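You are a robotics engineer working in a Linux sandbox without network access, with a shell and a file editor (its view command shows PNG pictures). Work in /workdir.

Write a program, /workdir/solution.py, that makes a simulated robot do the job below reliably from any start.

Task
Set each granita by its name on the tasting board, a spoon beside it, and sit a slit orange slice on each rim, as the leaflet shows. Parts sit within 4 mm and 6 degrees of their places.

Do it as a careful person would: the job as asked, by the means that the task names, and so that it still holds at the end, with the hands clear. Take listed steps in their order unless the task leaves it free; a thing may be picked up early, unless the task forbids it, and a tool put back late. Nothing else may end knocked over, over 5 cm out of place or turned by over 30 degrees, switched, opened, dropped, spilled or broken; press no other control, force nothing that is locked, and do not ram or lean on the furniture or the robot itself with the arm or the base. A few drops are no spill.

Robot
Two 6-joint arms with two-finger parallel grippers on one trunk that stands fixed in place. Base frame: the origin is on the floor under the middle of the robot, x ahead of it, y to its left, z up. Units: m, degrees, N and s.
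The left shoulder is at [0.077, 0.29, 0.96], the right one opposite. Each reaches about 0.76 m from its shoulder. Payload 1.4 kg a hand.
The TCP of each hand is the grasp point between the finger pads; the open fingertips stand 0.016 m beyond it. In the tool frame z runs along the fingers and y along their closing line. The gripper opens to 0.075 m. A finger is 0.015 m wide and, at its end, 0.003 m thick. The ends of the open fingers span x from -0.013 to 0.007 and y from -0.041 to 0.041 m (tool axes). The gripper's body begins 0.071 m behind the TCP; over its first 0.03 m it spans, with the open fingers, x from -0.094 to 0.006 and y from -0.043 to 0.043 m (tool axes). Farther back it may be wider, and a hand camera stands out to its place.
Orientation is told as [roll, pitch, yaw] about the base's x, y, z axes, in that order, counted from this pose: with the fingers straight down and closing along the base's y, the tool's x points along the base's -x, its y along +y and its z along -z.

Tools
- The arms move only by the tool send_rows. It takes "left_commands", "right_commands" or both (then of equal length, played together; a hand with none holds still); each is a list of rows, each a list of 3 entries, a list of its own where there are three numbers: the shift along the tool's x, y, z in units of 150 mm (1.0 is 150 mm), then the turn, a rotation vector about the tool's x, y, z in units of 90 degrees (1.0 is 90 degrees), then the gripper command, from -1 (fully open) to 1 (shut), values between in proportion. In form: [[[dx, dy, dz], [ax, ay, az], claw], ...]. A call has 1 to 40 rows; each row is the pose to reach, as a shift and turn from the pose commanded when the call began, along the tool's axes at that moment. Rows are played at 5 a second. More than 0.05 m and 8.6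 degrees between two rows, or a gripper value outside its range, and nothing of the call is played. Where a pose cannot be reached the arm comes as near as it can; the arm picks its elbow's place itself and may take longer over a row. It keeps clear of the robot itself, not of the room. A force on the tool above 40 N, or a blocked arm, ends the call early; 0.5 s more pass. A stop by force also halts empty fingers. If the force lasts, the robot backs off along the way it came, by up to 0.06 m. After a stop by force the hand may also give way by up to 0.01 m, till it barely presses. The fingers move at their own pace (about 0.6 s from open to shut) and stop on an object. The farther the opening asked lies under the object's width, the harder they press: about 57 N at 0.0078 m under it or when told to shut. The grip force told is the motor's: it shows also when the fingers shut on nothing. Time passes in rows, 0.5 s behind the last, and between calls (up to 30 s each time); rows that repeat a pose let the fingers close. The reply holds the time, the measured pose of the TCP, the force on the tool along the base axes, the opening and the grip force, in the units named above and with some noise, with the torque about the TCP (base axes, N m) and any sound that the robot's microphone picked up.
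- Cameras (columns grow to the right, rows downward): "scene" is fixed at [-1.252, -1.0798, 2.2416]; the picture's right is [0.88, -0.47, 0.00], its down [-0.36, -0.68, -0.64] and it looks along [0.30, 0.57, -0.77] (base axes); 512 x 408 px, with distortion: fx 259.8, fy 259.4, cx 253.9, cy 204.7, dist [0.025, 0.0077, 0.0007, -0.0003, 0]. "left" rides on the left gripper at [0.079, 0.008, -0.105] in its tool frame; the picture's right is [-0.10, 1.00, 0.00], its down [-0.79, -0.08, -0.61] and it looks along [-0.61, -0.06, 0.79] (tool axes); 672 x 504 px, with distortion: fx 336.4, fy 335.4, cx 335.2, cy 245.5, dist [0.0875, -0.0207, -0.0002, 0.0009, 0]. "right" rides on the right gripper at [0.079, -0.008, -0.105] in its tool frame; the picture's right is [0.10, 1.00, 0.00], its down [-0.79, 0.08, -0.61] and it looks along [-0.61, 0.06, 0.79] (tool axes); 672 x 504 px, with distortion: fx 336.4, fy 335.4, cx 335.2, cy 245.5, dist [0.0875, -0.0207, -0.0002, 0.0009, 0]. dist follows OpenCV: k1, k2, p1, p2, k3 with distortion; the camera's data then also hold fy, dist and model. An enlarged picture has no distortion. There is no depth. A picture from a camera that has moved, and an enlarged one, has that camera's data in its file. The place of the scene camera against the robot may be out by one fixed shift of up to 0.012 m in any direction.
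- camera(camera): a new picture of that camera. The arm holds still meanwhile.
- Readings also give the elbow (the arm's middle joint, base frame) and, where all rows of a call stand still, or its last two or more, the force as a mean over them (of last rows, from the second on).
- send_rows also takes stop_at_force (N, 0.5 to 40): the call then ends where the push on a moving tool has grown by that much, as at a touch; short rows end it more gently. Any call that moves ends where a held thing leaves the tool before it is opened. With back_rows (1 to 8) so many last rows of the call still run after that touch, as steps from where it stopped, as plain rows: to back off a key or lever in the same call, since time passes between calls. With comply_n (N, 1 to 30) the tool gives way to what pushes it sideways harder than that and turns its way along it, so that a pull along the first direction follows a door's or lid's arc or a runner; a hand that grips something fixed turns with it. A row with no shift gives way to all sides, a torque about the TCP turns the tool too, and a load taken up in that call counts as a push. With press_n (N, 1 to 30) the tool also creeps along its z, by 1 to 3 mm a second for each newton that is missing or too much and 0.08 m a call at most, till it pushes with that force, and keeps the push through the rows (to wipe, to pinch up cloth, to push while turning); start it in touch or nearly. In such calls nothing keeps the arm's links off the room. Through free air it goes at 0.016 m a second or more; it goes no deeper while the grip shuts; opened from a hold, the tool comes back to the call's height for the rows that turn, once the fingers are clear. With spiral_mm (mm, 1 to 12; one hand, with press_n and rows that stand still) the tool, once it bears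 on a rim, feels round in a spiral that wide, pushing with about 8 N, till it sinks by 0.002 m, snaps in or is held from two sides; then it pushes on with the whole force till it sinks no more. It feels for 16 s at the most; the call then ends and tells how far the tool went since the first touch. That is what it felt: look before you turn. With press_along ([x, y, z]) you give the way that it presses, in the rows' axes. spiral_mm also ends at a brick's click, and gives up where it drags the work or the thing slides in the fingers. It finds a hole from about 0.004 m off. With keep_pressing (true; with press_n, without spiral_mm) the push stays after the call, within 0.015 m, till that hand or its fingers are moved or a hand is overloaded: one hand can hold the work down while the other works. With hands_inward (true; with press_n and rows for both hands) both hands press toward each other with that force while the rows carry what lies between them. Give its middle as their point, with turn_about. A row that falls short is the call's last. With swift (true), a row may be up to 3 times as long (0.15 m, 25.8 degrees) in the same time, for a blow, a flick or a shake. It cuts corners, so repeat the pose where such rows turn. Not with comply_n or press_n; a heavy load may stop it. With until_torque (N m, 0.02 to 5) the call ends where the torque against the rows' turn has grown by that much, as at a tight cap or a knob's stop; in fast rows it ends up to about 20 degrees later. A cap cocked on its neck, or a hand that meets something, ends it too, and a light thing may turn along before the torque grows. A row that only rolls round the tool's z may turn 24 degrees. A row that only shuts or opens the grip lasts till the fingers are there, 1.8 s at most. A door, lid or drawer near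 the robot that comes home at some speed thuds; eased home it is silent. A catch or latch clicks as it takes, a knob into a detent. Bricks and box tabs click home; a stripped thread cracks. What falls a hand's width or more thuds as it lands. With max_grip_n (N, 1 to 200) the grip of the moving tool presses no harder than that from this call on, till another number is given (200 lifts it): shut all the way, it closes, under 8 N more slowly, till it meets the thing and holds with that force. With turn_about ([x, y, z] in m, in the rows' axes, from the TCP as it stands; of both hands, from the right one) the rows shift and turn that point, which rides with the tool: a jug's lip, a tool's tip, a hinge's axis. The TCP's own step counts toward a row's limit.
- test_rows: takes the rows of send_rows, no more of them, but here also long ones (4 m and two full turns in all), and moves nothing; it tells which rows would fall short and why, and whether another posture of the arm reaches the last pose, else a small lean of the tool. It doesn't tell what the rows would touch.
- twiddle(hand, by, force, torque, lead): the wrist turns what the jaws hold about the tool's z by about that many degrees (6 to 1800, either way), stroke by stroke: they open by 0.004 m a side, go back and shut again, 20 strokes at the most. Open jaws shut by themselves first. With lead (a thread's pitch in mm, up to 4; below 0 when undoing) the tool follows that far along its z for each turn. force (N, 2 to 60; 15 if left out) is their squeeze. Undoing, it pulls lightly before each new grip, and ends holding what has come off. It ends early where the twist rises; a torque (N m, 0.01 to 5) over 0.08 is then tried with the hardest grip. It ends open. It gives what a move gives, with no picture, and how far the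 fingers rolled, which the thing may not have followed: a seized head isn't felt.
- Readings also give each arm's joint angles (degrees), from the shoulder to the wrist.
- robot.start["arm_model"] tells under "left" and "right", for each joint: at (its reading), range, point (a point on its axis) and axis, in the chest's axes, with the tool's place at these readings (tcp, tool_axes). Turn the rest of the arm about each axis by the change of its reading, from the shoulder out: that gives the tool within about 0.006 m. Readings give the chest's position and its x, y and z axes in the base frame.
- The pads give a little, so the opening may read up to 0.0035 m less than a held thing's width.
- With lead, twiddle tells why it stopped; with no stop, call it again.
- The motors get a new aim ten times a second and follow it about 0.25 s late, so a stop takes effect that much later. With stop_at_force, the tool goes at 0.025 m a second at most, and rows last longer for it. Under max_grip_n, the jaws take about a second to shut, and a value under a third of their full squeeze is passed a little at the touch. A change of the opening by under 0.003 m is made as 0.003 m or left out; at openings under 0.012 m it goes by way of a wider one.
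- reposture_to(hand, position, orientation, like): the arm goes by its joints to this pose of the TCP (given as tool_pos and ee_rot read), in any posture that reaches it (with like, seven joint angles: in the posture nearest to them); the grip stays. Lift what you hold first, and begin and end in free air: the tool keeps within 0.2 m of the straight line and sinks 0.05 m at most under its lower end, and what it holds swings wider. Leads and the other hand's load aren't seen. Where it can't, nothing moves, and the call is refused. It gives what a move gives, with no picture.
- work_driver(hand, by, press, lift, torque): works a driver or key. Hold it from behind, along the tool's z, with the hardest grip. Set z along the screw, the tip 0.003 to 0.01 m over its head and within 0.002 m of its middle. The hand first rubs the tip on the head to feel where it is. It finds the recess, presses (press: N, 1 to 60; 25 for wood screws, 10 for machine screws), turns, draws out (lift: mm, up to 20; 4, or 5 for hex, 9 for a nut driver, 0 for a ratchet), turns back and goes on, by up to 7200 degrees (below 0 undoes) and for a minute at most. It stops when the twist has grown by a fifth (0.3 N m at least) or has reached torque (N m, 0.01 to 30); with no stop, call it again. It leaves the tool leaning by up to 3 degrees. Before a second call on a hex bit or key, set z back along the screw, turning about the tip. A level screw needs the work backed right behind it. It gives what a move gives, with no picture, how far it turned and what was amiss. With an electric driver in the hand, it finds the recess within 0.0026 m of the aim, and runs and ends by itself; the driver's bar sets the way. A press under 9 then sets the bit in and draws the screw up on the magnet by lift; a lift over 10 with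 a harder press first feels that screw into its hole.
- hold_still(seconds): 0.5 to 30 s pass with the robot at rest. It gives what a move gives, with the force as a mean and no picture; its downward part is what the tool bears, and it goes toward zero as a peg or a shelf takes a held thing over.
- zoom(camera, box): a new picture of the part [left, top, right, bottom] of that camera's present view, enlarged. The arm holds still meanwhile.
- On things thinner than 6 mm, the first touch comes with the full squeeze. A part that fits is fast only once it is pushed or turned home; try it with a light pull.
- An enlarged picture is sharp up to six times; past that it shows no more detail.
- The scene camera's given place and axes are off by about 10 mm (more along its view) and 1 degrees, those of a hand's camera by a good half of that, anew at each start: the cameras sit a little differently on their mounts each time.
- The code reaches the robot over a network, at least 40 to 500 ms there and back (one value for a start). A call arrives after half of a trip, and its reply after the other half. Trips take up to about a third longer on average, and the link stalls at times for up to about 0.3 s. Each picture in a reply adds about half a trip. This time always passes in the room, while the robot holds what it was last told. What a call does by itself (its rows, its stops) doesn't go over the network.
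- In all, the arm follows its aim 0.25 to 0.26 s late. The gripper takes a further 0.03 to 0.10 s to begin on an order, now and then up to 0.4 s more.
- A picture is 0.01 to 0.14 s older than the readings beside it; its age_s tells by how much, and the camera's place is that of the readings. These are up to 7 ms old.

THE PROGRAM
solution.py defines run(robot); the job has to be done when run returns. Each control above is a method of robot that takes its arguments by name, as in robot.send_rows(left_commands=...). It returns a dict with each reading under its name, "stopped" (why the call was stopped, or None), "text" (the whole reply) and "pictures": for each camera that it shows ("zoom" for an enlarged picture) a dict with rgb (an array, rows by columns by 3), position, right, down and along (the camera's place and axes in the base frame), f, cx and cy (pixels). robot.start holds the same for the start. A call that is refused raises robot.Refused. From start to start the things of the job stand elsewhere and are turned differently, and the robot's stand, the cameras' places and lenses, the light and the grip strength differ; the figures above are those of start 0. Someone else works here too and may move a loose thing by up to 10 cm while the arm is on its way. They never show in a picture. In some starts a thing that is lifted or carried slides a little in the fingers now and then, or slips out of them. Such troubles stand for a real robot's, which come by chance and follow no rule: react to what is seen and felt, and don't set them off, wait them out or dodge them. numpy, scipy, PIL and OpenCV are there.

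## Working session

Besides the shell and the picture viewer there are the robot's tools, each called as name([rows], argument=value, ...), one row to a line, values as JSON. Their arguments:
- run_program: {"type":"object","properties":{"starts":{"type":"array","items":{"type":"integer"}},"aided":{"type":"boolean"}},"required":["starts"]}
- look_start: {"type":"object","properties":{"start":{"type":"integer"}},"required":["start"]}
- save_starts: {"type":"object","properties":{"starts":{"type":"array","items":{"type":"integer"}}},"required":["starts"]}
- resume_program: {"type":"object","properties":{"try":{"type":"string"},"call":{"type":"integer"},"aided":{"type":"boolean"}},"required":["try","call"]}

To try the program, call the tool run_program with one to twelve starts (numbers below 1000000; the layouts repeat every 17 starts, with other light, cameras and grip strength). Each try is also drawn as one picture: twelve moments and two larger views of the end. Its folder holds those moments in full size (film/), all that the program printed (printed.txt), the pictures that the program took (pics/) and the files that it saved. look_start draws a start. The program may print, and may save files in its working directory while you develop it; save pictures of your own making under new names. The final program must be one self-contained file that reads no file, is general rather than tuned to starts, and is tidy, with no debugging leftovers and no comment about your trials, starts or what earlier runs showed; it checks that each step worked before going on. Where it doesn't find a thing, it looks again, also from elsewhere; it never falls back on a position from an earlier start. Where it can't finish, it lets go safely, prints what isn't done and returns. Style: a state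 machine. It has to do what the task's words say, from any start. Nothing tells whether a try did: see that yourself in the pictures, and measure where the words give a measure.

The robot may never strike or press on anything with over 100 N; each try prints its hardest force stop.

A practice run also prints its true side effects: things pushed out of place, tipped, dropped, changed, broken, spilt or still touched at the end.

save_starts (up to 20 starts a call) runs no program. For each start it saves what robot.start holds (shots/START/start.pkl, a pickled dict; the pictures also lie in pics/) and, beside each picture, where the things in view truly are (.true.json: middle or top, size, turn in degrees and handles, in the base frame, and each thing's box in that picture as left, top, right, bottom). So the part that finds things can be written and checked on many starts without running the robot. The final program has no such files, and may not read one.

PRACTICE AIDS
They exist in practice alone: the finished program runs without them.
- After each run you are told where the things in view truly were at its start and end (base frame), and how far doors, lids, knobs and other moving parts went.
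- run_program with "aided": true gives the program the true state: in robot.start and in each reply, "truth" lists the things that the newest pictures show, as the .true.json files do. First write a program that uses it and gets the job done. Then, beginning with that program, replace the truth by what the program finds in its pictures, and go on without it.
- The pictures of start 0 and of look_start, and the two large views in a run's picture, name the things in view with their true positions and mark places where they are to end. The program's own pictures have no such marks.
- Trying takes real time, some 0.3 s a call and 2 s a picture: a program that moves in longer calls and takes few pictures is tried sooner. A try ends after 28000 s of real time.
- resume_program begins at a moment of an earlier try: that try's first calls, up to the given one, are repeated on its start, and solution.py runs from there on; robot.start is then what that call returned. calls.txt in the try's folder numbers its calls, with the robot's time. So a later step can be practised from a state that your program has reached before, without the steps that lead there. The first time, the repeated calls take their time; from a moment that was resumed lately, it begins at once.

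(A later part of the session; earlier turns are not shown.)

```bash
cd /workdir && wc -l src/*.py && cat src/10_kin.py src/20_arm.py
```

```text
  151 src/10_kin.py
  206 src/20_arm.py
  210 src/30_view.py
  144 src/40_shapes.py
   91 src/50_calib.py
  230 src/60_locate.py
  149 src/70_space.py
  143 src/75_plan.py
  199 src/80_cell.py
  131 src/85_hands.py
  272 src/90_job.py
 1926 total
import collections
import functools
import itertools

import cv2
import numpy as np
from scipy import linalg, ndimage, optimize
from scipy.sparse import csgraph
from scipy.spatial.transform import Rotation

MM = 0.001
UP = np.array([0.0, 0.0, 1.0])


class Setback(Exception):
    """A step did not work; the state machine looks again and retries."""


# ---------------------------------------------------------------- frames (one or an array of them)

def unit(v):
    v = np.asarray(v, float)
    return v / np.maximum(np.linalg.norm(v, axis=-1, keepdims=True), 1e-12)


def shift(x, y, z):
    T = np.zeros(np.broadcast(x, y, z).shape + (4, 4)) + np.eye(4)
    T[..., 0, 3], T[..., 1, 3], T[..., 2, 3] = x, y, z
    return T


def spin(i, j, degrees):
    a = np.radians(degrees)
    T = np.zeros(a.shape + (4, 4)) + np.eye(4)
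    T[..., i, i] = T[..., j, j] = np.cos(a)
    T[..., j, i], T[..., i, j] = np.sin(a), -np.sin(a)
    return T


def rx(degrees):
    return spin(1, 2, degrees)


def ry(degrees):
    return spin(2, 0, degrees)


def rz(degrees):
    return spin(0, 1, degrees)


def move(v):
    return shift(*np.moveaxis(np.asarray(v, float), -1, 0))


def inv(T):
    return np.linalg.inv(T)


def carry(T, points):
    """Points of a frame in its parent's axes; an array of frames carries a list of points each."""
    if T.ndim == 2:
        return np.asarray(points, float) @ T[:3, :3].T + T[:3, 3]
    return np.asarray(points, float) @ np.swapaxes(T[..., :3, :3], -1, -2) + T[..., None, :3, 3]


def twist(v):
    """Pose from a shift in mm and a rotation vector in degrees."""
    T = np.eye(4)
    T[:3, :3], T[:3, 3] = cv2.Rodrigues(np.radians(np.asarray(v[3:6], float)))[0], np.asarray(v[:3]) * MM
    return T


def turn_of(T):
    return Rotation.from_matrix(T[..., :3, :3]).as_rotvec(degrees=True)


def gap(A, B):
    """What leads from pose A to pose B, in base axes: mm and degrees."""
    return np.concatenate([(B[..., :3, 3] - A[..., :3, 3]) / MM, turn_of(B @ inv(A))], axis=-1)


def nudge(T, v):
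    """A pose shifted, and turned about its own origin, in base axes; the reverse of gap."""
    return move(T[:3, 3]) @ twist(v) @ move(-T[:3, 3]) @ T


def swung(T, axis, degrees):
    """A pose turned about another frame's z."""
    return axis @ rz(degrees) @ inv(axis) @ T


def bearing(v):
    return np.degrees(np.arctan2(v[..., 1], v[..., 0]))


def wrap(a):
    return (a + 180) % 360 - 180


def combinations(*ranges):
    return [axis.ravel().astype(float) for axis in np.meshgrid(*ranges, indexing="ij")]


# ---------------------------------------------------------------- kinematics

SIDE = {"left": 1.0, "right": -1.0}
DOWN = np.diag([-1.0, 1.0, -1.0, 1.0])
JOINT_LOW = np.array([-140, -88, 20, -88, -88, -118.0])
JOINT_HIGH = np.array([140, 118, 175, 88, 88, 118.0])
UPPER_ARM, FOREARM, WRIST = 0.264, np.array([0.245, 0, 0.06]), 0.074
HAND = np.array([0.044, 0, 0.1663])


def shoulder(hand):
    return np.array([0.06, 0.3 * SIDE[hand], 0.96])


def links(hand, q):
    """Frames at the elbow, the forearm's end, the wrist and the tool."""
    q = np.moveaxis(np.asarray(q, float), -1, 0)
    elbow = move(shoulder(hand)) @ rz(q[0]) @ shift(0.02, 0, 0) @ ry(q[1]) @ shift(0, 0, UPPER_ARM)
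    end = elbow @ ry(q[2] - 90) @ shift(*FOREARM)
    wrist = end @ ry(q[3] - 90) @ shift(0, 0, -WRIST)
    return elbow, end, wrist, wrist @ rx(q[4]) @ rz(q[5]) @ DOWN @ shift(*HAND)


def forward(hand, q):
    return links(hand, q)[3]


def inverse(hand, T):
    """Elbow-up joint angles for tool poses; beyond its length the arm comes out straight."""
    w = T[..., :3, 3] - T[..., :3, :3] @ HAND - shoulder(hand)
    swing = bearing(w)
    M = rz(-swing) @ T @ DOWN
    pitch = np.arctan2(M[..., 0, 2], M[..., 2, 2])
    out = np.hypot(w[..., 0], w[..., 1]) - 0.02 + WRIST * np.sin(pitch)
    high = w[..., 2] + WRIST * np.cos(pitch)
    fore = np.linalg.norm(FOREARM)
    bend = np.arccos(np.clip((out ** 2 + high ** 2 - UPPER_ARM ** 2 - fore ** 2) / (2 * UPPER_ARM * fore), -1, 1))
    lift = np.arctan2(out, high) - np.arctan2(fore * np.sin(bend), UPPER_ARM + fore * np.cos(bend))
    elbow = bend + np.arctan2(FOREARM[2], FOREARM[0])
    return wrap(np.degrees(np.stack([
        np.radians(swing), lift, elbow, pitch + np.pi - lift - elbow,
        np.arcsin(np.clip(-M[..., 1, 2], -1, 1)), np.arctan2(M[..., 1, 0], M[..., 1, 1])], axis=-1)))


def jacobian(hand, q, point):
    """Motion of a frame on the tool (mm, degrees) per degree of each joint."""
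    return gap(forward(hand, q) @ point, forward(hand, q + 0.01 * np.eye(6)) @ point).T / 0.01


# ---------------------------------------------------------------- one arm

OPEN = 0.075
WORKING = np.array([0, 50, 60, 40, 0, 0.0])              # a posture in the middle of the work
FRICTION = np.array([0.6, 1.8, 1.2, 1.4, 1.35, 0.9])     # degrees that a moving joint trails its aim
WIND_UP = np.array([0.43, 0.06, 0.06, 0.05, 0.15, 0.1])  # share of a motor's lag by which its gears wind up
GIVE = np.array([0.7, 0.7, 0.7, 5.7, 5.7, 5.7])          # degrees that a joint gives way per N m


class Arm:
    """Moves a soft arm by joint angles, making up for friction, sag and reading errors."""

    def __init__(self, robot, hand):
        self.robot, self.hand = robot, hand
        self.offset, self.gain, self.droop = np.zeros(6), np.zeros(6), 0.0
        self.wind_up, self.base = WIND_UP, np.eye(4)
        self.trim = np.eye(4)        # correction of the tool's pose that holds near the present posture
        self.friction = FRICTION.copy()
        self.sag = np.zeros(6)       # lead of the aim that is neither friction nor load
        self.way = np.zeros(6)       # direction in which each joint was last sent
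        self.weight, self.load_at = 0.0, np.eye(4)
        self.opening = OPEN
        self.take(robot.start)
        self.aim = self.read.copy()
        self.told_mounts = [inv(forward(hand, self.read)) @ camera_pose(robot.start["pictures"][hand])]
        self.mount = self.told_mounts[0]

    def take(self, reply):
        """Keep a reply's readings; the tool's pose sharpens the rounded joint angles."""
        s, a = SIDE[self.hand], reply[self.hand + "_joint angles"]
        self.read = np.array([-s * a[0], a[1], a[3], a[4], s * (a[5] - 90), s * a[6]])
        roll, pitch, yaw = reply[self.hand + "_ee_rot"]
        self.sharpen(move(reply[self.hand + "_tool_pos"]) @ rz(yaw) @ ry(pitch) @ rx(roll) @ DOWN, np.eye(4), 0.04)
        self.width, self.squeeze = reply[self.hand + "_gripper_width"], reply[self.hand + "_finger_force"]

    def sharpen(self, told, point, spread):
        weight = 1 / np.array([0.15, 0.15, 0.15, 0.06, 0.06, 0.06])
        J = jacobian(self.hand, self.read, point) * weight[:, None]
        miss = gap(forward(self.hand, self.read) @ point, told) * weight
        self.read = self.read + np.linalg.solve(J.T @ J + np.eye(6) / spread ** 2, J.T @ miss)

    def picture(self, box=None):
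        """A picture, whole or enlarged; the camera pose that it tells brings the readings up to date."""
        if box is None:
            picture = self.robot.camera(camera=self.hand)["pictures"][self.hand]
        else:
            picture = self.robot.zoom(camera=self.hand, box=box)["pictures"]["zoom"]
        told = camera_pose(picture)
        self.told_mounts.append(inv(forward(self.hand, self.read)) @ told)
        self.sharpen(told, np.median(self.told_mounts, axis=0), 0.15)
        return picture

    def lag(self):
        return np.clip(self.aim - self.read, -FRICTION, FRICTION)

    def error(self, q):
        """True joint angles less their readings, in a posture."""
        droop = self.droop * np.sin(np.radians(q[..., 1:4].sum(axis=-1, keepdims=True)))
        return self.offset + self.gain * np.sin(np.radians(q - WORKING)) + droop * [0, 0, 0, 1, 0, 0]

    def true_joints(self, read, lag):
        return read + self.error(read) - self.wind_up * lag

    def joints(self):
        return self.true_joints(self.read, self.lag())

    def tool(self, q=None):
        return self.trim @ self.base @ forward(self.hand, self.joints() if q is None else q)

    def solve(self, T):
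        return inverse(self.hand, inv(self.trim @ self.base) @ T)

    def spare(self, q):
        """Degrees that each joint has left to its nearer end, by its true angle and by its reading."""
        read = q - self.error(q)
        return np.minimum(np.minimum(q, read) - JOINT_LOW, JOINT_HIGH - np.maximum(q, read))

    def reposture(self, q):
        """Go through free air to a posture; afterwards the commanded pose is known."""
        s, aim = SIDE[self.hand], np.clip(q - self.error(q), JOINT_LOW + 1, JOINT_HIGH - 1)
        T = forward(self.hand, aim)
        like = np.array([-s * aim[0], aim[1], 0, aim[2], aim[3], 90 + s * aim[4], s * aim[5]])
        self.way = np.sign(aim - self.read)
        self.finish(self.robot.reposture_to(
            hand=self.hand, position=T[:3, 3].tolist(), like=like.tolist(),
            orientation=Rotation.from_matrix((T @ DOWN)[:3, :3]).as_euler("xyz", degrees=True).tolist()), aim)

    def finish(self, reply, aim):
        self.take(reply)
        self.aim = self.read.copy() if reply["stopped"] else aim
        if reply["stopped"]:
            raise Setback(f"the {self.hand} arm was stopped: {reply['stopped']}")
        if np.abs(self.aim - self.read).max() > 10:
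            raise Setback(f"the {self.hand} arm did not get where it was sent")

    def play(self, aims, openings=None, **options):
        """Send joint aims as rows, with steps split where a row would be too long."""
        openings = [self.opening] * len(aims) if openings is None else openings
        steps, last = [], self.aim
        for aim, opening in zip(np.clip(aims, JOINT_LOW + 0.5, JOINT_HIGH - 0.5), openings):
            d = gap(forward(self.hand, last), forward(self.hand, aim))
            n = int(max(np.linalg.norm(d[:3]) / 46, np.linalg.norm(d[3:]) / 7.6)) + 1
            steps += [(last + (aim - last) * k / n, opening) for k in range(1, n + 1)]
            last = aim
        while steps:
            base, rows = inv(forward(self.hand, self.aim)), []
            for aim, opening in steps[:40]:
                D = base @ forward(self.hand, aim)
                rows.append([(D[:3, 3] / 0.15).tolist(), (turn_of(D) / 90).tolist(),
                             float(np.clip(1 - 2 * opening / OPEN, -1, 1))])
                if np.linalg.norm(turn_of(D)) > 80:
                    break
            aim, self.opening = steps[len(rows) - 1]
            steps = steps[len(rows):]
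            self.finish(self.robot.send_rows(**{self.hand + "_commands": rows}, **options), aim)

    def aim_for(self, q, way):
        """The aim that holds a posture against sag and load, and leads it by so much of the friction."""
        lever = jacobian(self.hand, q, self.load_at)[2] * MM * np.degrees(1) if self.weight else 0
        leaning = [1, 0.65 + 0.5 * np.sin(np.radians(q[1])), 1, 1, 1, 1]
        return q - self.error(q) + self.sag + self.weight * lever * GIVE + way * self.friction * leaning

    def follow(self, path, learn=0.0, urge=0.0):
        """Run along true joint angles, one per row; learn is how far to trust the end for the next move."""
        path = np.vstack([self.joints(), path])
        busy = np.abs(path - path[0]).max(axis=0) > 0.04
        aims = []
        for before, q in zip(path, path[1:]):
            self.way = np.where(busy & (np.abs(q - before) > 0.003), np.sign(q - before), self.way)
            aims += [self.aim_for(before, 0.6 * self.way)] * (not aims)
            aims.append(self.aim_for(q, self.way * np.where(busy, 1 + urge, 0.6)))
        self.play(aims + aims[-1:])
        moved = busy & (np.abs(self.joints() - path[0]) > 0.05)
        extra = np.clip(self.aim - self.aim_for(self.joints(), self.way), -0.8, 0.8) * moved * learn
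        self.sag += 0.7 * extra
        self.friction = np.clip(self.friction + 0.3 * self.way * extra, 0.5 * FRICTION, 1.6 * FRICTION)
        return busy & ~moved

    def sweep(self, knots, speed=30.0, learn=0.3):
        """Pass through close-set postures at an even pace in mm a row, easing in and out."""
        knots = np.vstack([self.joints(), knots])
        tools = forward(self.hand, knots)
        steps = gap(tools[:-1], tools[1:])
        along = np.r_[0, np.cumsum(1e-6 + np.max([
            np.linalg.norm(steps[:, :3], axis=1), 5 * np.linalg.norm(steps[:, 3:], axis=1),
            0.2 * speed * np.abs(np.diff(knots, axis=0)).max(axis=1)], axis=0))]
        n = int(along[-1] / speed + min(3, along[-1] / 4)) + 1
        pace = np.minimum(1, np.minimum(np.arange(1, n + 1) / 3, (np.arange(n, 0, -1) / 4) ** 1.5))
        at = np.cumsum(pace) / pace.sum() * along[-1]
        self.sag *= 0.5 + 0.5 * np.exp(-along[-1] / 200)
        self.follow(np.array([np.interp(at, along, j) for j in knots.T]).T, learn)

    def line(self, A, B):
        """Postures along the direct way between two tool poses, which curves round the shoulder."""
        axis = move(shoulder(self.hand))
        round_by = wrap(bearing((inv(axis) @ B)[:3, 3]) - bearing((inv(axis) @ A)[:3, 3]))
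        d, rest = gap(A, B), gap(A, swung(B, axis, -round_by))
        shares = np.linspace(0, 1, int(max(np.linalg.norm(d[:3]) / 10, np.linalg.norm(d[3:]) / 4)) + 2)[1:]
        return self.solve(swung(np.array([nudge(A, rest * share) for share in shares]), axis, round_by * shares))

    def glide(self, T, speed=8.0, learn=0.6):
        knots = self.line(self.tool(), T)
        if self.spare(knots[-1]).min() < -1:
            raise Setback(f"the way is beyond the {self.hand} arm's reach")
        self.sweep(knots, speed, learn)

    def settle(self, goal, within=(0.8, 0.8, 0.8), turn=1.2, point=np.eye(4), axes=np.eye(4), tries=7):
        """Nudge as few joints as will do until a frame on the tool is at its goal, within mm along axes."""
        weight = linalg.block_diag(axes[:3, :3].T / np.c_[list(within)], np.eye(3) / turn)
        used = np.array(list(itertools.product((0, 1), repeat=6))[1:])
        urge = np.zeros(6)
        for _ in range(tries):
            q = self.joints()
            miss = weight @ gap(self.tool() @ point, goal)
            if np.abs(miss).max() < 1:
                break
            J = weight @ jacobian(self.hand, q, point)
            K = np.swapaxes(J * used[:, None], 1, 2)
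            steps = np.linalg.solve(K @ J * used[:, None] + 0.03 * np.eye(6), (K @ miss)[..., None])[..., 0]
            costs = np.sum((miss - steps @ J.T) ** 2, axis=1) + used @ (0.1 * np.linalg.norm(J, axis=0)) ** 2
            step = steps[np.argmin(costs + 1e3 * (np.abs(steps).max(axis=1) < 0.06))]
            urge = urge * (np.sign(step) == self.way)
            stuck = self.follow([q + 0.6 * step, q + step], 0.8, urge)
            urge = (urge + 0.1) * stuck
        return np.abs(weight @ gap(self.tool() @ point, goal)).max()

    def jaws(self, opening, rows=1):
        """Set the fingers' opening, in several rows to let go gently; the joints rest meanwhile."""
        self.play([self.aim_for(self.joints(), 0.4 * self.way)] * (rows + 1),
                  list(np.linspace(self.width, opening, rows + 1)[1:]) + [opening])

    def grip(self, force):
        self.play([self.aim_for(self.joints(), 0.4 * self.way)])
        self.play([self.aim] * 4, [0.0] * 4, max_grip_n=force)

    def holds(self):
        return self.opening == 0 and self.width > 0.0009 and self.squeeze > 0.8


def camera_pose(picture):
    U, _, V = np.linalg.svd(np.c_[picture["right"], picture["down"], picture["along"]])
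    T = move(picture["position"])
    T[:3, :3] = U @ V
    return T
```

```bash
cd /workdir && cat src/30_view.py src/40_shapes.py
```

```text
# ---------------------------------------------------------------- pictures

def sample(image, uv):
    """Bilinear values of an image at pixel positions of any array shape."""
    flat = np.asarray(uv, np.float32).reshape(-1, 2)
    padded = np.zeros((len(flat) // 1000 + 1) * 2000, np.float32).reshape(-1, 2)
    padded[:len(flat)] = flat
    values = cv2.remap(image, padded.reshape(-1, 1000, 2), None, cv2.INTER_LINEAR,
                       borderMode=cv2.BORDER_REPLICATE)
    return values.reshape((-1,) + image.shape[2:])[:len(flat)].reshape(uv.shape[:-1] + image.shape[2:])


def lens(picture, rays):
    """Pixels of points given in the camera's frame; far outside the picture if out of sight."""
    depth = np.maximum(rays[..., 2], 1e-4)
    x, y = rays[..., 0] / depth, rays[..., 1] / depth
    if "dist" in picture:
        k1, k2, p1, p2, k3 = picture["dist"]
        r2 = np.minimum(x * x + y * y, 2.0)
        x, y = np.clip(x, -3, 3), np.clip(y, -3, 3)
        k = 1 + r2 * (k1 + r2 * (k2 + r2 * k3))
        x, y = (x * k + 2 * p1 * x * y + p2 * (r2 + 2 * x * x),
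                y * k + p1 * (r2 + 2 * y * y) + 2 * p2 * x * y)
    return np.clip(np.stack([picture["cx"] + picture["f"] * x,
                             picture["cy"] + picture.get("fy", picture["f"]) * y], -1), -9e3, 9e3)


BLUR = {"edge": (0.6, 0.3), "outer": (0.6, 0.3), "hand": (0.6, 0.3), "wood": (2.5, 1.5), "lip": (0.7, 0.3), "peel": (0.9, 0.35)}


class View:
    """A hand camera's picture, with the arm's state at that moment."""

    def __init__(self, arm, picture):
        self.arm, self.picture = arm, picture
        self.read, self.lag, self.trim, self.width = arm.read.copy(), arm.lag(), arm.trim, arm.width
        self.rgb = cv2.GaussianBlur(picture["rgb"].astype(np.float32), (0, 0), 0.7)
        self.free = np.zeros(self.rgb.shape[:2], np.uint8)
        self.free[4:-4, 4:-4] = 1
        self.slope = None

    def mask(self, pieces, margin=4):
        """Leave out of account what some convex pieces, given as points of the room, cover."""
        hidden, eye = np.zeros_like(self.free), inv(self.camera())
        for piece in pieces:
            rays = carry(eye, piece)
            if (rays[:, 2] > 0.01).any():
                cv2.fillConvexPoly(hidden, cv2.convexHull(lens(self.picture, rays[rays[:, 2] > 0.01]).astype(np.int32)), 1)
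        self.free &= 1 - cv2.dilate(hidden, np.ones((2 * margin + 1,) * 2))
        return self

    def mask_robot(self, margin=4):
        self.free[4:-4, 4:-4] = 1
        tool = self.camera() @ inv(self.arm.mount)
        return self.mask([carry(tool, piece) for piece in hand_pieces(self.width)] + [BEAM_TOP], margin)

    def peel(self):
        return peel_likeness(self.rgb)

    def grain(self):
        return grain(cv2.GaussianBlur(self.rgb, (0, 0), 0.7))

    def camera(self, error=0.0):
        arm = self.arm
        return self.trim @ arm.base @ forward(arm.hand, arm.true_joints(self.read, self.lag) + error) @ arm.mount

    def shows(self, rays):
        return (sample(self.free, lens(self.picture, rays)) > 0) & (rays[..., 2] > 0.02)

    def at(self, points, image=None):
        """The picture's values at points of the room, and which of them it shows."""
        rays = carry(inv(self.camera()), points)
        return sample(self.rgb if image is None else image, lens(self.picture, rays)), self.shows(rays)

    def across(self, kind, uv, normal, reach, scale):
        """Strength of an edge of this kind along each normal, where 1 is just about telling."""
        pad = 6 + int(2 * scale)
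        spots = uv[:, None] + np.arange(-reach - pad, reach + pad + 1)[:, None] * normal[:, None]
        if kind == "hand":
            return np.abs(np.sum(sample(self.slope, spots) * normal[:, None], axis=2))[:, pad:-pad] / 0.15
        along = normal[:, None, ::-1] * [-1.5, 1.5]
        rgb = sample(self.rgb, np.array([spots - along, spots, spots + along])).mean(axis=0)
        smooth = ndimage.gaussian_filter1d
        if kind == "wood":
            strength = -smooth(yellowness(rgb), 1.8, 1, order=1) / 0.015
        elif kind == "peel":
            strength = -smooth(orangeness(rgb), 1.2, 1, order=1) / 0.025
        else:
            strength = np.linalg.norm(smooth(np.sqrt(rgb + 5), 0.7, 1, order=1), axis=2) / 0.15
        if kind == "outer":
            strength = 3 * np.tanh(strength / 3) + 0.02 * strength
            beyond = np.max([np.roll(strength, -k, axis=1) for k in range(4, pad + 1)], axis=0)
            peaks = (strength > np.roll(strength, 1, axis=1)) & (strength >= np.roll(strength, -1, axis=1))
            strength = strength * ndimage.maximum_filter1d(peaks / np.maximum(1, 0.5 + beyond), 3, axis=1)
        if kind == "lip":
            half = max(1.3, 0.85 * scale)
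            strength = np.sqrt(np.prod([ndimage.shift(strength, (0, s), order=1) for s in (half, -half)], axis=0))
            strength = smooth(strength, 0.4 * half, 1)
        return strength[:, pad:-pad]


def yellowness(rgb):
    return (rgb[..., 1] - rgb[..., 2]) / (rgb[..., 1] + rgb[..., 2] + 12)


def orangeness(rgb):
    return (rgb[..., 0] - rgb[..., 2]) / (rgb[..., 0] + rgb[..., 2] + 12)


def floor_grid(x, y, z, step):
    """Points of a level grid; rows run along y and columns along x."""
    xs, ys = np.meshgrid(np.arange(*x, step), np.arange(*y, step))
    return np.dstack([xs, ys, np.full_like(xs, z)])


def summits(score, apart, least):
    """Cells of a map's local maxima above a level, highest first."""
    cells = np.argwhere((score == ndimage.maximum_filter(score, 2 * apart + 1)) & (score > least))
    return sorted(map(tuple, cells), key=lambda cell: -score[cell])


def strokes(corners, step):
    """Short strokes (pairs of points, m) spaced along a polyline that is given in mm."""
    corners = np.array(corners, float)
    along = np.r_[0, np.cumsum(np.linalg.norm(np.diff(corners, axis=0), axis=1))]
    count = max(1, round(along[-1] / step))
    at = (np.arange(count)[:, None] + [0.5, 0.52]) * along[-1] / count
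    return np.stack([np.interp(at, along, c) for c in corners.T], -1) * MM


def circle(radius, z, count=48, centre=(0, 0), span=(0, 360)):
    """Strokes along a level circle that is given in mm, anticlockwise."""
    a = np.radians(span[0] + (np.arange(count)[:, None] + [0.5, 0.52]) * (span[1] - span[0]) / count)
    return np.stack([centre[0] + radius * np.cos(a), centre[1] + radius * np.sin(a), z + 0 * a], -1) * MM


def rectangle(x, y, z):
    return strokes([(-x, -y, z), (x, -y, z), (x, y, z), (-x, y, z), (-x, -y, z)], 4)


def edge_peaks(strength, reach, count=4):
    """The strongest peaks in profiles across an outline: offsets in pixels and weights up to 1."""
    before, here, after = strength[:, :-2], strength[:, 1:-1], strength[:, 2:]
    middle = here.shape[1] // 2
    peak = (here > before) & (here >= after) & (np.abs(np.arange(here.shape[1]) - middle) <= reach[:, None])
    offset = np.arange(here.shape[1]) - middle + 0.5 * (after - before) / np.maximum(2 * here - before - after, 1e-6)
    height = np.where(peak, np.maximum(here, 0), 0)
    best = np.argsort(-height, axis=1)[:, :count]
    height = np.take_along_axis(height, best, 1)
    weight = height ** 2 / (height ** 2 + 1) * (0.6 + 0.4 * height / (height[:, :1] + 1e-9))
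    return np.where(height > 0, np.take_along_axis(offset, best, 1), 1e3), weight


def agree(J, offsets, weights, blur, x, scatter, tries):
    """The change of x that lays most strokes on a peak, annealed from several random starts."""
    changes = np.random.default_rng(0).normal(size=(tries, len(x))) * scatter
    changes[0] = 0
    widest = max(1.0, 0.5 * scatter * np.median(np.linalg.norm(J, axis=1) / blur))
    for width in list(np.geomspace(widest, 1.0, 7)) + [1.0, 1.0]:
        sigma = width * blur
        miss = offsets - (changes @ J.T)[:, :, None]
        likely = weights / (1 + (miss / sigma[:, None]) ** 2 / 4) ** 2
        pick = likely.argmax(axis=2)[:, :, None]
        miss, likely = np.take_along_axis(miss, pick, 2)[..., 0], np.take_along_axis(likely, pick, 2)[..., 0]
        weighted = (0.5 * likely / sigma ** 2)[:, None, :] * J.T
        knowledge = weighted @ J + np.eye(len(x))
        changes += np.linalg.solve(knowledge, weighted @ miss[..., None] - (x + changes)[..., None])[..., 0]
    best = np.argmax(likely.sum(axis=1) - 0.5 * np.sum((x + changes) ** 2, axis=1))
    return changes[best], knowledge[best], likely[best], miss[best]


Fit = collections.namedtuple("Fit", "x covariance match seen")


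def snap(shape, place, views, spread, start=None, scatters=(1.0, 0.25, 0.0), tries=24):
    """Fit a shape's outline to the edges in pictures.

    place(x, view) is the shape's pose in a camera's frame, spread the uncertainty of x (values
    or a matrix root), and shape(eye) gives (kind of edge, strokes) pairs as seen from a point.
    The result tells how well the visible strokes match, and what share of them is visible.
    """
    root = np.diag(spread) if np.ndim(spread) == 1 else spread
    x = np.zeros(root.shape[1]) if start is None else np.linalg.lstsq(root, start, rcond=None)[0]
    for scatter in scatters:
        parts, total = [], 0
        for view in views:
            T = place(root @ x, view)
            nudged = np.array([place(root @ (x + 0.01 * e), view) for e in np.eye(len(x))])
            for kind, lines in shape(inv(T)[:3, 3]):
                total += len(lines)
                lines = lines[view.shows(carry(T, lines[:, 0]))]
                if not len(lines):
                    continue
                uv = lens(view.picture, carry(T, lines))
                normal = unit(uv[:, 1] - uv[:, 0])[:, ::-1] * [-1, 1]
                moved = lens(view.picture, lines[:, 0] @ nudged[:, :3, :3].transpose(0, 2, 1) + nudged[:, None, :3, 3])
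                J = np.sum((moved - uv[:, 0]) * normal, axis=2).T / 0.01
                reach = np.minimum(2.5 * scatter * np.linalg.norm(J, axis=1), 70) + 4
                scale = view.picture["f"] * MM / carry(T, lines[:, 0])[:, 2]
                strength = view.across(kind, uv[:, 0], normal, int(reach.max()) + 1, scale.mean())
                parts.append((J, *edge_peaks(strength, reach), np.hypot(BLUR[kind][0], BLUR[kind][1] * scale)))
        if sum(len(part[0]) for part in parts) < 8:
            return Fit(root @ x, root @ root.T, 0.0, 0.0)
        change, knowledge, likely, _ = agree(*map(np.concatenate, zip(*parts)), x, scatter, tries if scatter else 1)
        x = x + change
    return Fit(root @ x, root @ np.linalg.solve(knowledge, root.T), likely.mean(), len(likely) / total)


# ---------------------------------------------------------------- shapes, in mm

TABLE = 0.75
BOARD_TOP = TABLE + 0.018
BEAM_TOP = floor_grid((-0.11, 0.18), (-0.435, 0.44), 0.867, 0.029).reshape(-1, 3)
FINGER_FACE, FINGER_END, END_WIDTH = 6.3, 14, 10.8    # the fingers' side toward the camera, and their flat end
FINGER_BACK = [(FINGER_FACE, y, z) for y, z in ((3.06, 11.8), (5.05, 0.5), (7.44, -12.9), (15.46, -32), (24.8, -54.6))]
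FINGER_EDGE = [(-8.9, -0.1, 8.9), (-14.8, -0.14, 2.75), (-26.85, 0.5, -11.1), (-49.8, 2.12, -36.1)]
FINGER_TIP = [(FINGER_FACE, 1.4, FINGER_END), (FINGER_FACE, 2.3, FINGER_END)]


def hand_pieces(width):
    """Convex pieces of the gripper, as the hand's own camera sees it."""
    tip = FINGER_TIP + FINGER_BACK[:3] + FINGER_EDGE + [(FINGER_FACE - x, 0, FINGER_END) for x in (0, END_WIDTH)]
    root = FINGER_BACK[2:] + FINGER_EDGE[2:] + [(FINGER_FACE, 0, -13), (FINGER_FACE, 30, -67), (-80, 2, -68)]
    pieces = [(np.array(part) * MM + [0, width / 2, 0]) * [1, side, 1] for part in (tip, root) for side in (1, -1)]
    return pieces + [np.array([(10, y, z) for y in (-50, 0, 50) for z in (-59, -85)]) * MM]


def open_fingers(eye):
    one = np.vstack([strokes(FINGER_BACK, 2), strokes(FINGER_EDGE, 3), strokes(FINGER_TIP, 0.3)]) + [0, OPEN / 2, 0]
    return [("hand", np.vstack([one, one * [1, -1, 1]]))]


PITCH, HOLLOW = 116, 4
RECESS, RECESS_RADIUS = (-198, 18), 29
SLOT, SLOT_SIZE = (-142, 0), (29, 126.8)
BOARD_CORNERS = np.array([(-245, -75, 0), (245, -75, 0), (245, 75, 0), (-245, 75, 0)])


def board_sides(eye):
    """The board's upper edges, and for each whether the side below it faces the eye."""
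    for a, b in zip(BOARD_CORNERS, np.roll(BOARD_CORNERS, -1, axis=0)):
        yield strokes([a, b], 9), np.cross(b - a, UP) @ (eye / MM - a) > 0


def board_outline(eye):
    return [("wood", np.vstack([edge - facing * 0.018 * UP for edge, facing in board_sides(eye)]))]


def hollow_rims():
    """Strokes round the recesses and slots, anticlockwise."""
    lines, (w, h) = [], np.array(SLOT_SIZE) / 2
    for k in range(4):
        x, y = SLOT[0] + k * PITCH, SLOT[1]
        lines.append(circle(RECESS_RADIUS, 0, 24, (RECESS[0] + k * PITCH, RECESS[1])))
        for s in (1, -1):
            lines += [strokes([(x + s * w, y - s * (h - 7), 0), (x + s * w, y + s * (h - 7), 0)], 12),
                      strokes([(x + s * 9, y + s * h, 0), (x - s * 9, y + s * h, 0)], 6)]
    return np.vstack(lines)


def board_edges(eye):
    rims = hollow_rims()
    inward = unit(np.cross(UP, rims[:, 1] - rims[:, 0]))
    walls = np.sum(inward * unit(eye - rims[:, 0]), axis=1) > 0.3
    lines = [rims[walls], rims[walls] - HOLLOW * MM * UP, rims[~walls][::2]]
    for edge, facing in board_sides(eye):
        lines += [edge] + [edge[::2] - 0.018 * UP] * int(facing)
    return [("edge", np.vstack(lines))]


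# The spoon lies on z = 0 with its bowl toward +x: place, half width and height of its edge.
SPOON = np.array([(-59.3, 0, 1.5), (-57.5, 3.8, 1.9), (-53, 5.2, 2), (-45, 4.9, 3.1), (-30, 3.8, 4.7), (-15, 2.6, 6.1),
                  (0, 1.8, 7.2), (10, 1.8, 7.3), (17, 1.9, 5.6), (21, 3.6, 4.1), (25, 8.4, 4.3), (31, 11.7, 5.3),
                  (38, 12.3, 6.7), (46, 11, 7.2), (53, 8.1, 7.2), (57.5, 4, 7.2), (58.9, 0, 7.4)])


def spoon_edges(eye):
    return [("edge", strokes(np.vstack([SPOON * [1, -1, 1], SPOON[-2::-1]]), 2.5))]


def rounded(lines, radius, eye):
    """The silhouette, to the right as the eye sees it, of a tube round some strokes."""
    return lines + radius * MM * unit(np.cross(lines[:, 1:] - lines[:, :1], eye - lines))


def unhidden(lines, eye, radius, low, high):
    """The strokes that an upright cylinder round the origin does not hide."""
    sight = lines[:, :1] / MM + unit(eye - lines[:, :1]) * np.arange(10, 120, 6)[:, None]
    inside = (np.hypot(sight[..., 0], sight[..., 1]) < radius) & (sight[..., 2] > low) & (sight[..., 2] < high)
    return lines[~inside.any(axis=1)]


RIM_RADIUS, RIM_HEIGHT, FOOT_RADIUS = 37, 86, 28


def glass_edges(eye):
    """The lip, and the silhouettes of bowl, stem and foot."""
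    towards, far = bearing(eye), np.hypot(*eye[:2]) / MM + 1
    half = np.degrees(np.arccos(min(1, (31 + 0.08 * eye[2] / MM) / far)))
    bowl, base = [], [circle(FOOT_RADIUS, 1, 48)]
    if half > 50:
        span = (towards - half, towards + half - 360 * (eye[2] < 0.036))
        bowl.append(rounded(circle(28.4, 41.9, 18, span=span), 6, eye))
        for side in (1, -1):
            bowl.append(carry(rz(towards + side * half), strokes([(34.5, 0, 44), (37.5, 0, 83)][::side], 3.5)))
            base.append(carry(rz(towards + side * 88), strokes([(7, 0, 12), (7, 0, 32)][::side], 2)))
    return [("lip", unhidden(circle(RIM_RADIUS, RIM_HEIGHT - 1, 64), eye, 21, 70, 102)),
            ("outer", np.vstack(bowl + [unhidden(np.vstack(base), eye, 35, 38, 86)]))]


def slot_pose(k):
    return shift((SLOT[0] + k * PITCH) * MM, SLOT[1] * MM, (1.4 - HOLLOW) * MM) @ rz(90)


def recess_pose(k):
    return shift((RECESS[0] + k * PITCH) * MM, RECESS[1] * MM, -HOLLOW * MM)


# A slice's z is its normal and its slit opens toward -y.
SLICE_RADIUS, SLIT_END = 16, 3
ON_RIM = shift(-(RIM_RADIUS - 0.4) * MM, 0, (RIM_HEIGHT - SLIT_END) * MM) @ rx(90)


def on_rail(along):
    return shift(along * MM, 0, (34 - SLIT_END) * MM) @ rz(90) @ rx(90)


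def slice_edges(eye):
    """The peel's silhouette, and the slit if a face is turned to the eye."""
    lines = circle(SLICE_RADIUS - 1.2, 0, 48, span=(-72, 252))
    lines = rounded(lines if eye[2] > 0 else lines[:, ::-1], 1, eye)
    lines[..., 2] += 0.15 * MM * np.sign(lines[:, :1, 2])
    if abs(unit(eye)[2]) > 0.7:
        half = np.array([(-3.7, -15.3, 0), (-1.6, -10.5, 0), (-1.6, SLIT_END, 0)])
        slit = strokes(np.vstack([half, half[::-1] * [-1, 1, 1]]), 1.8)
        lines = np.vstack([lines, slit if eye[2] > 0 else slit[:, ::-1]])
    return [("peel", lines)]


def rail_edges(eye):
    return [("edge", np.vstack([rectangle(75, 22, 4), strokes([(-70, 0, 34), (70, 0, 34)], 6)]))]


def rest_edges(eye):
    ends = [strokes([(x, -50, 5), (x, 50, 5)], 4) for x in (-85, 85)]
    return [("edge", np.vstack(ends + [strokes([(-80, y, 14), (80, y, 14)], 6) for y in (-51, -41, 28, 51)]))]


EDGES = {"spoon": spoon_edges, "glass": glass_edges, "slice": slice_edges, "rail": rail_edges, "rest": rest_edges,
         "board": board_edges}
```

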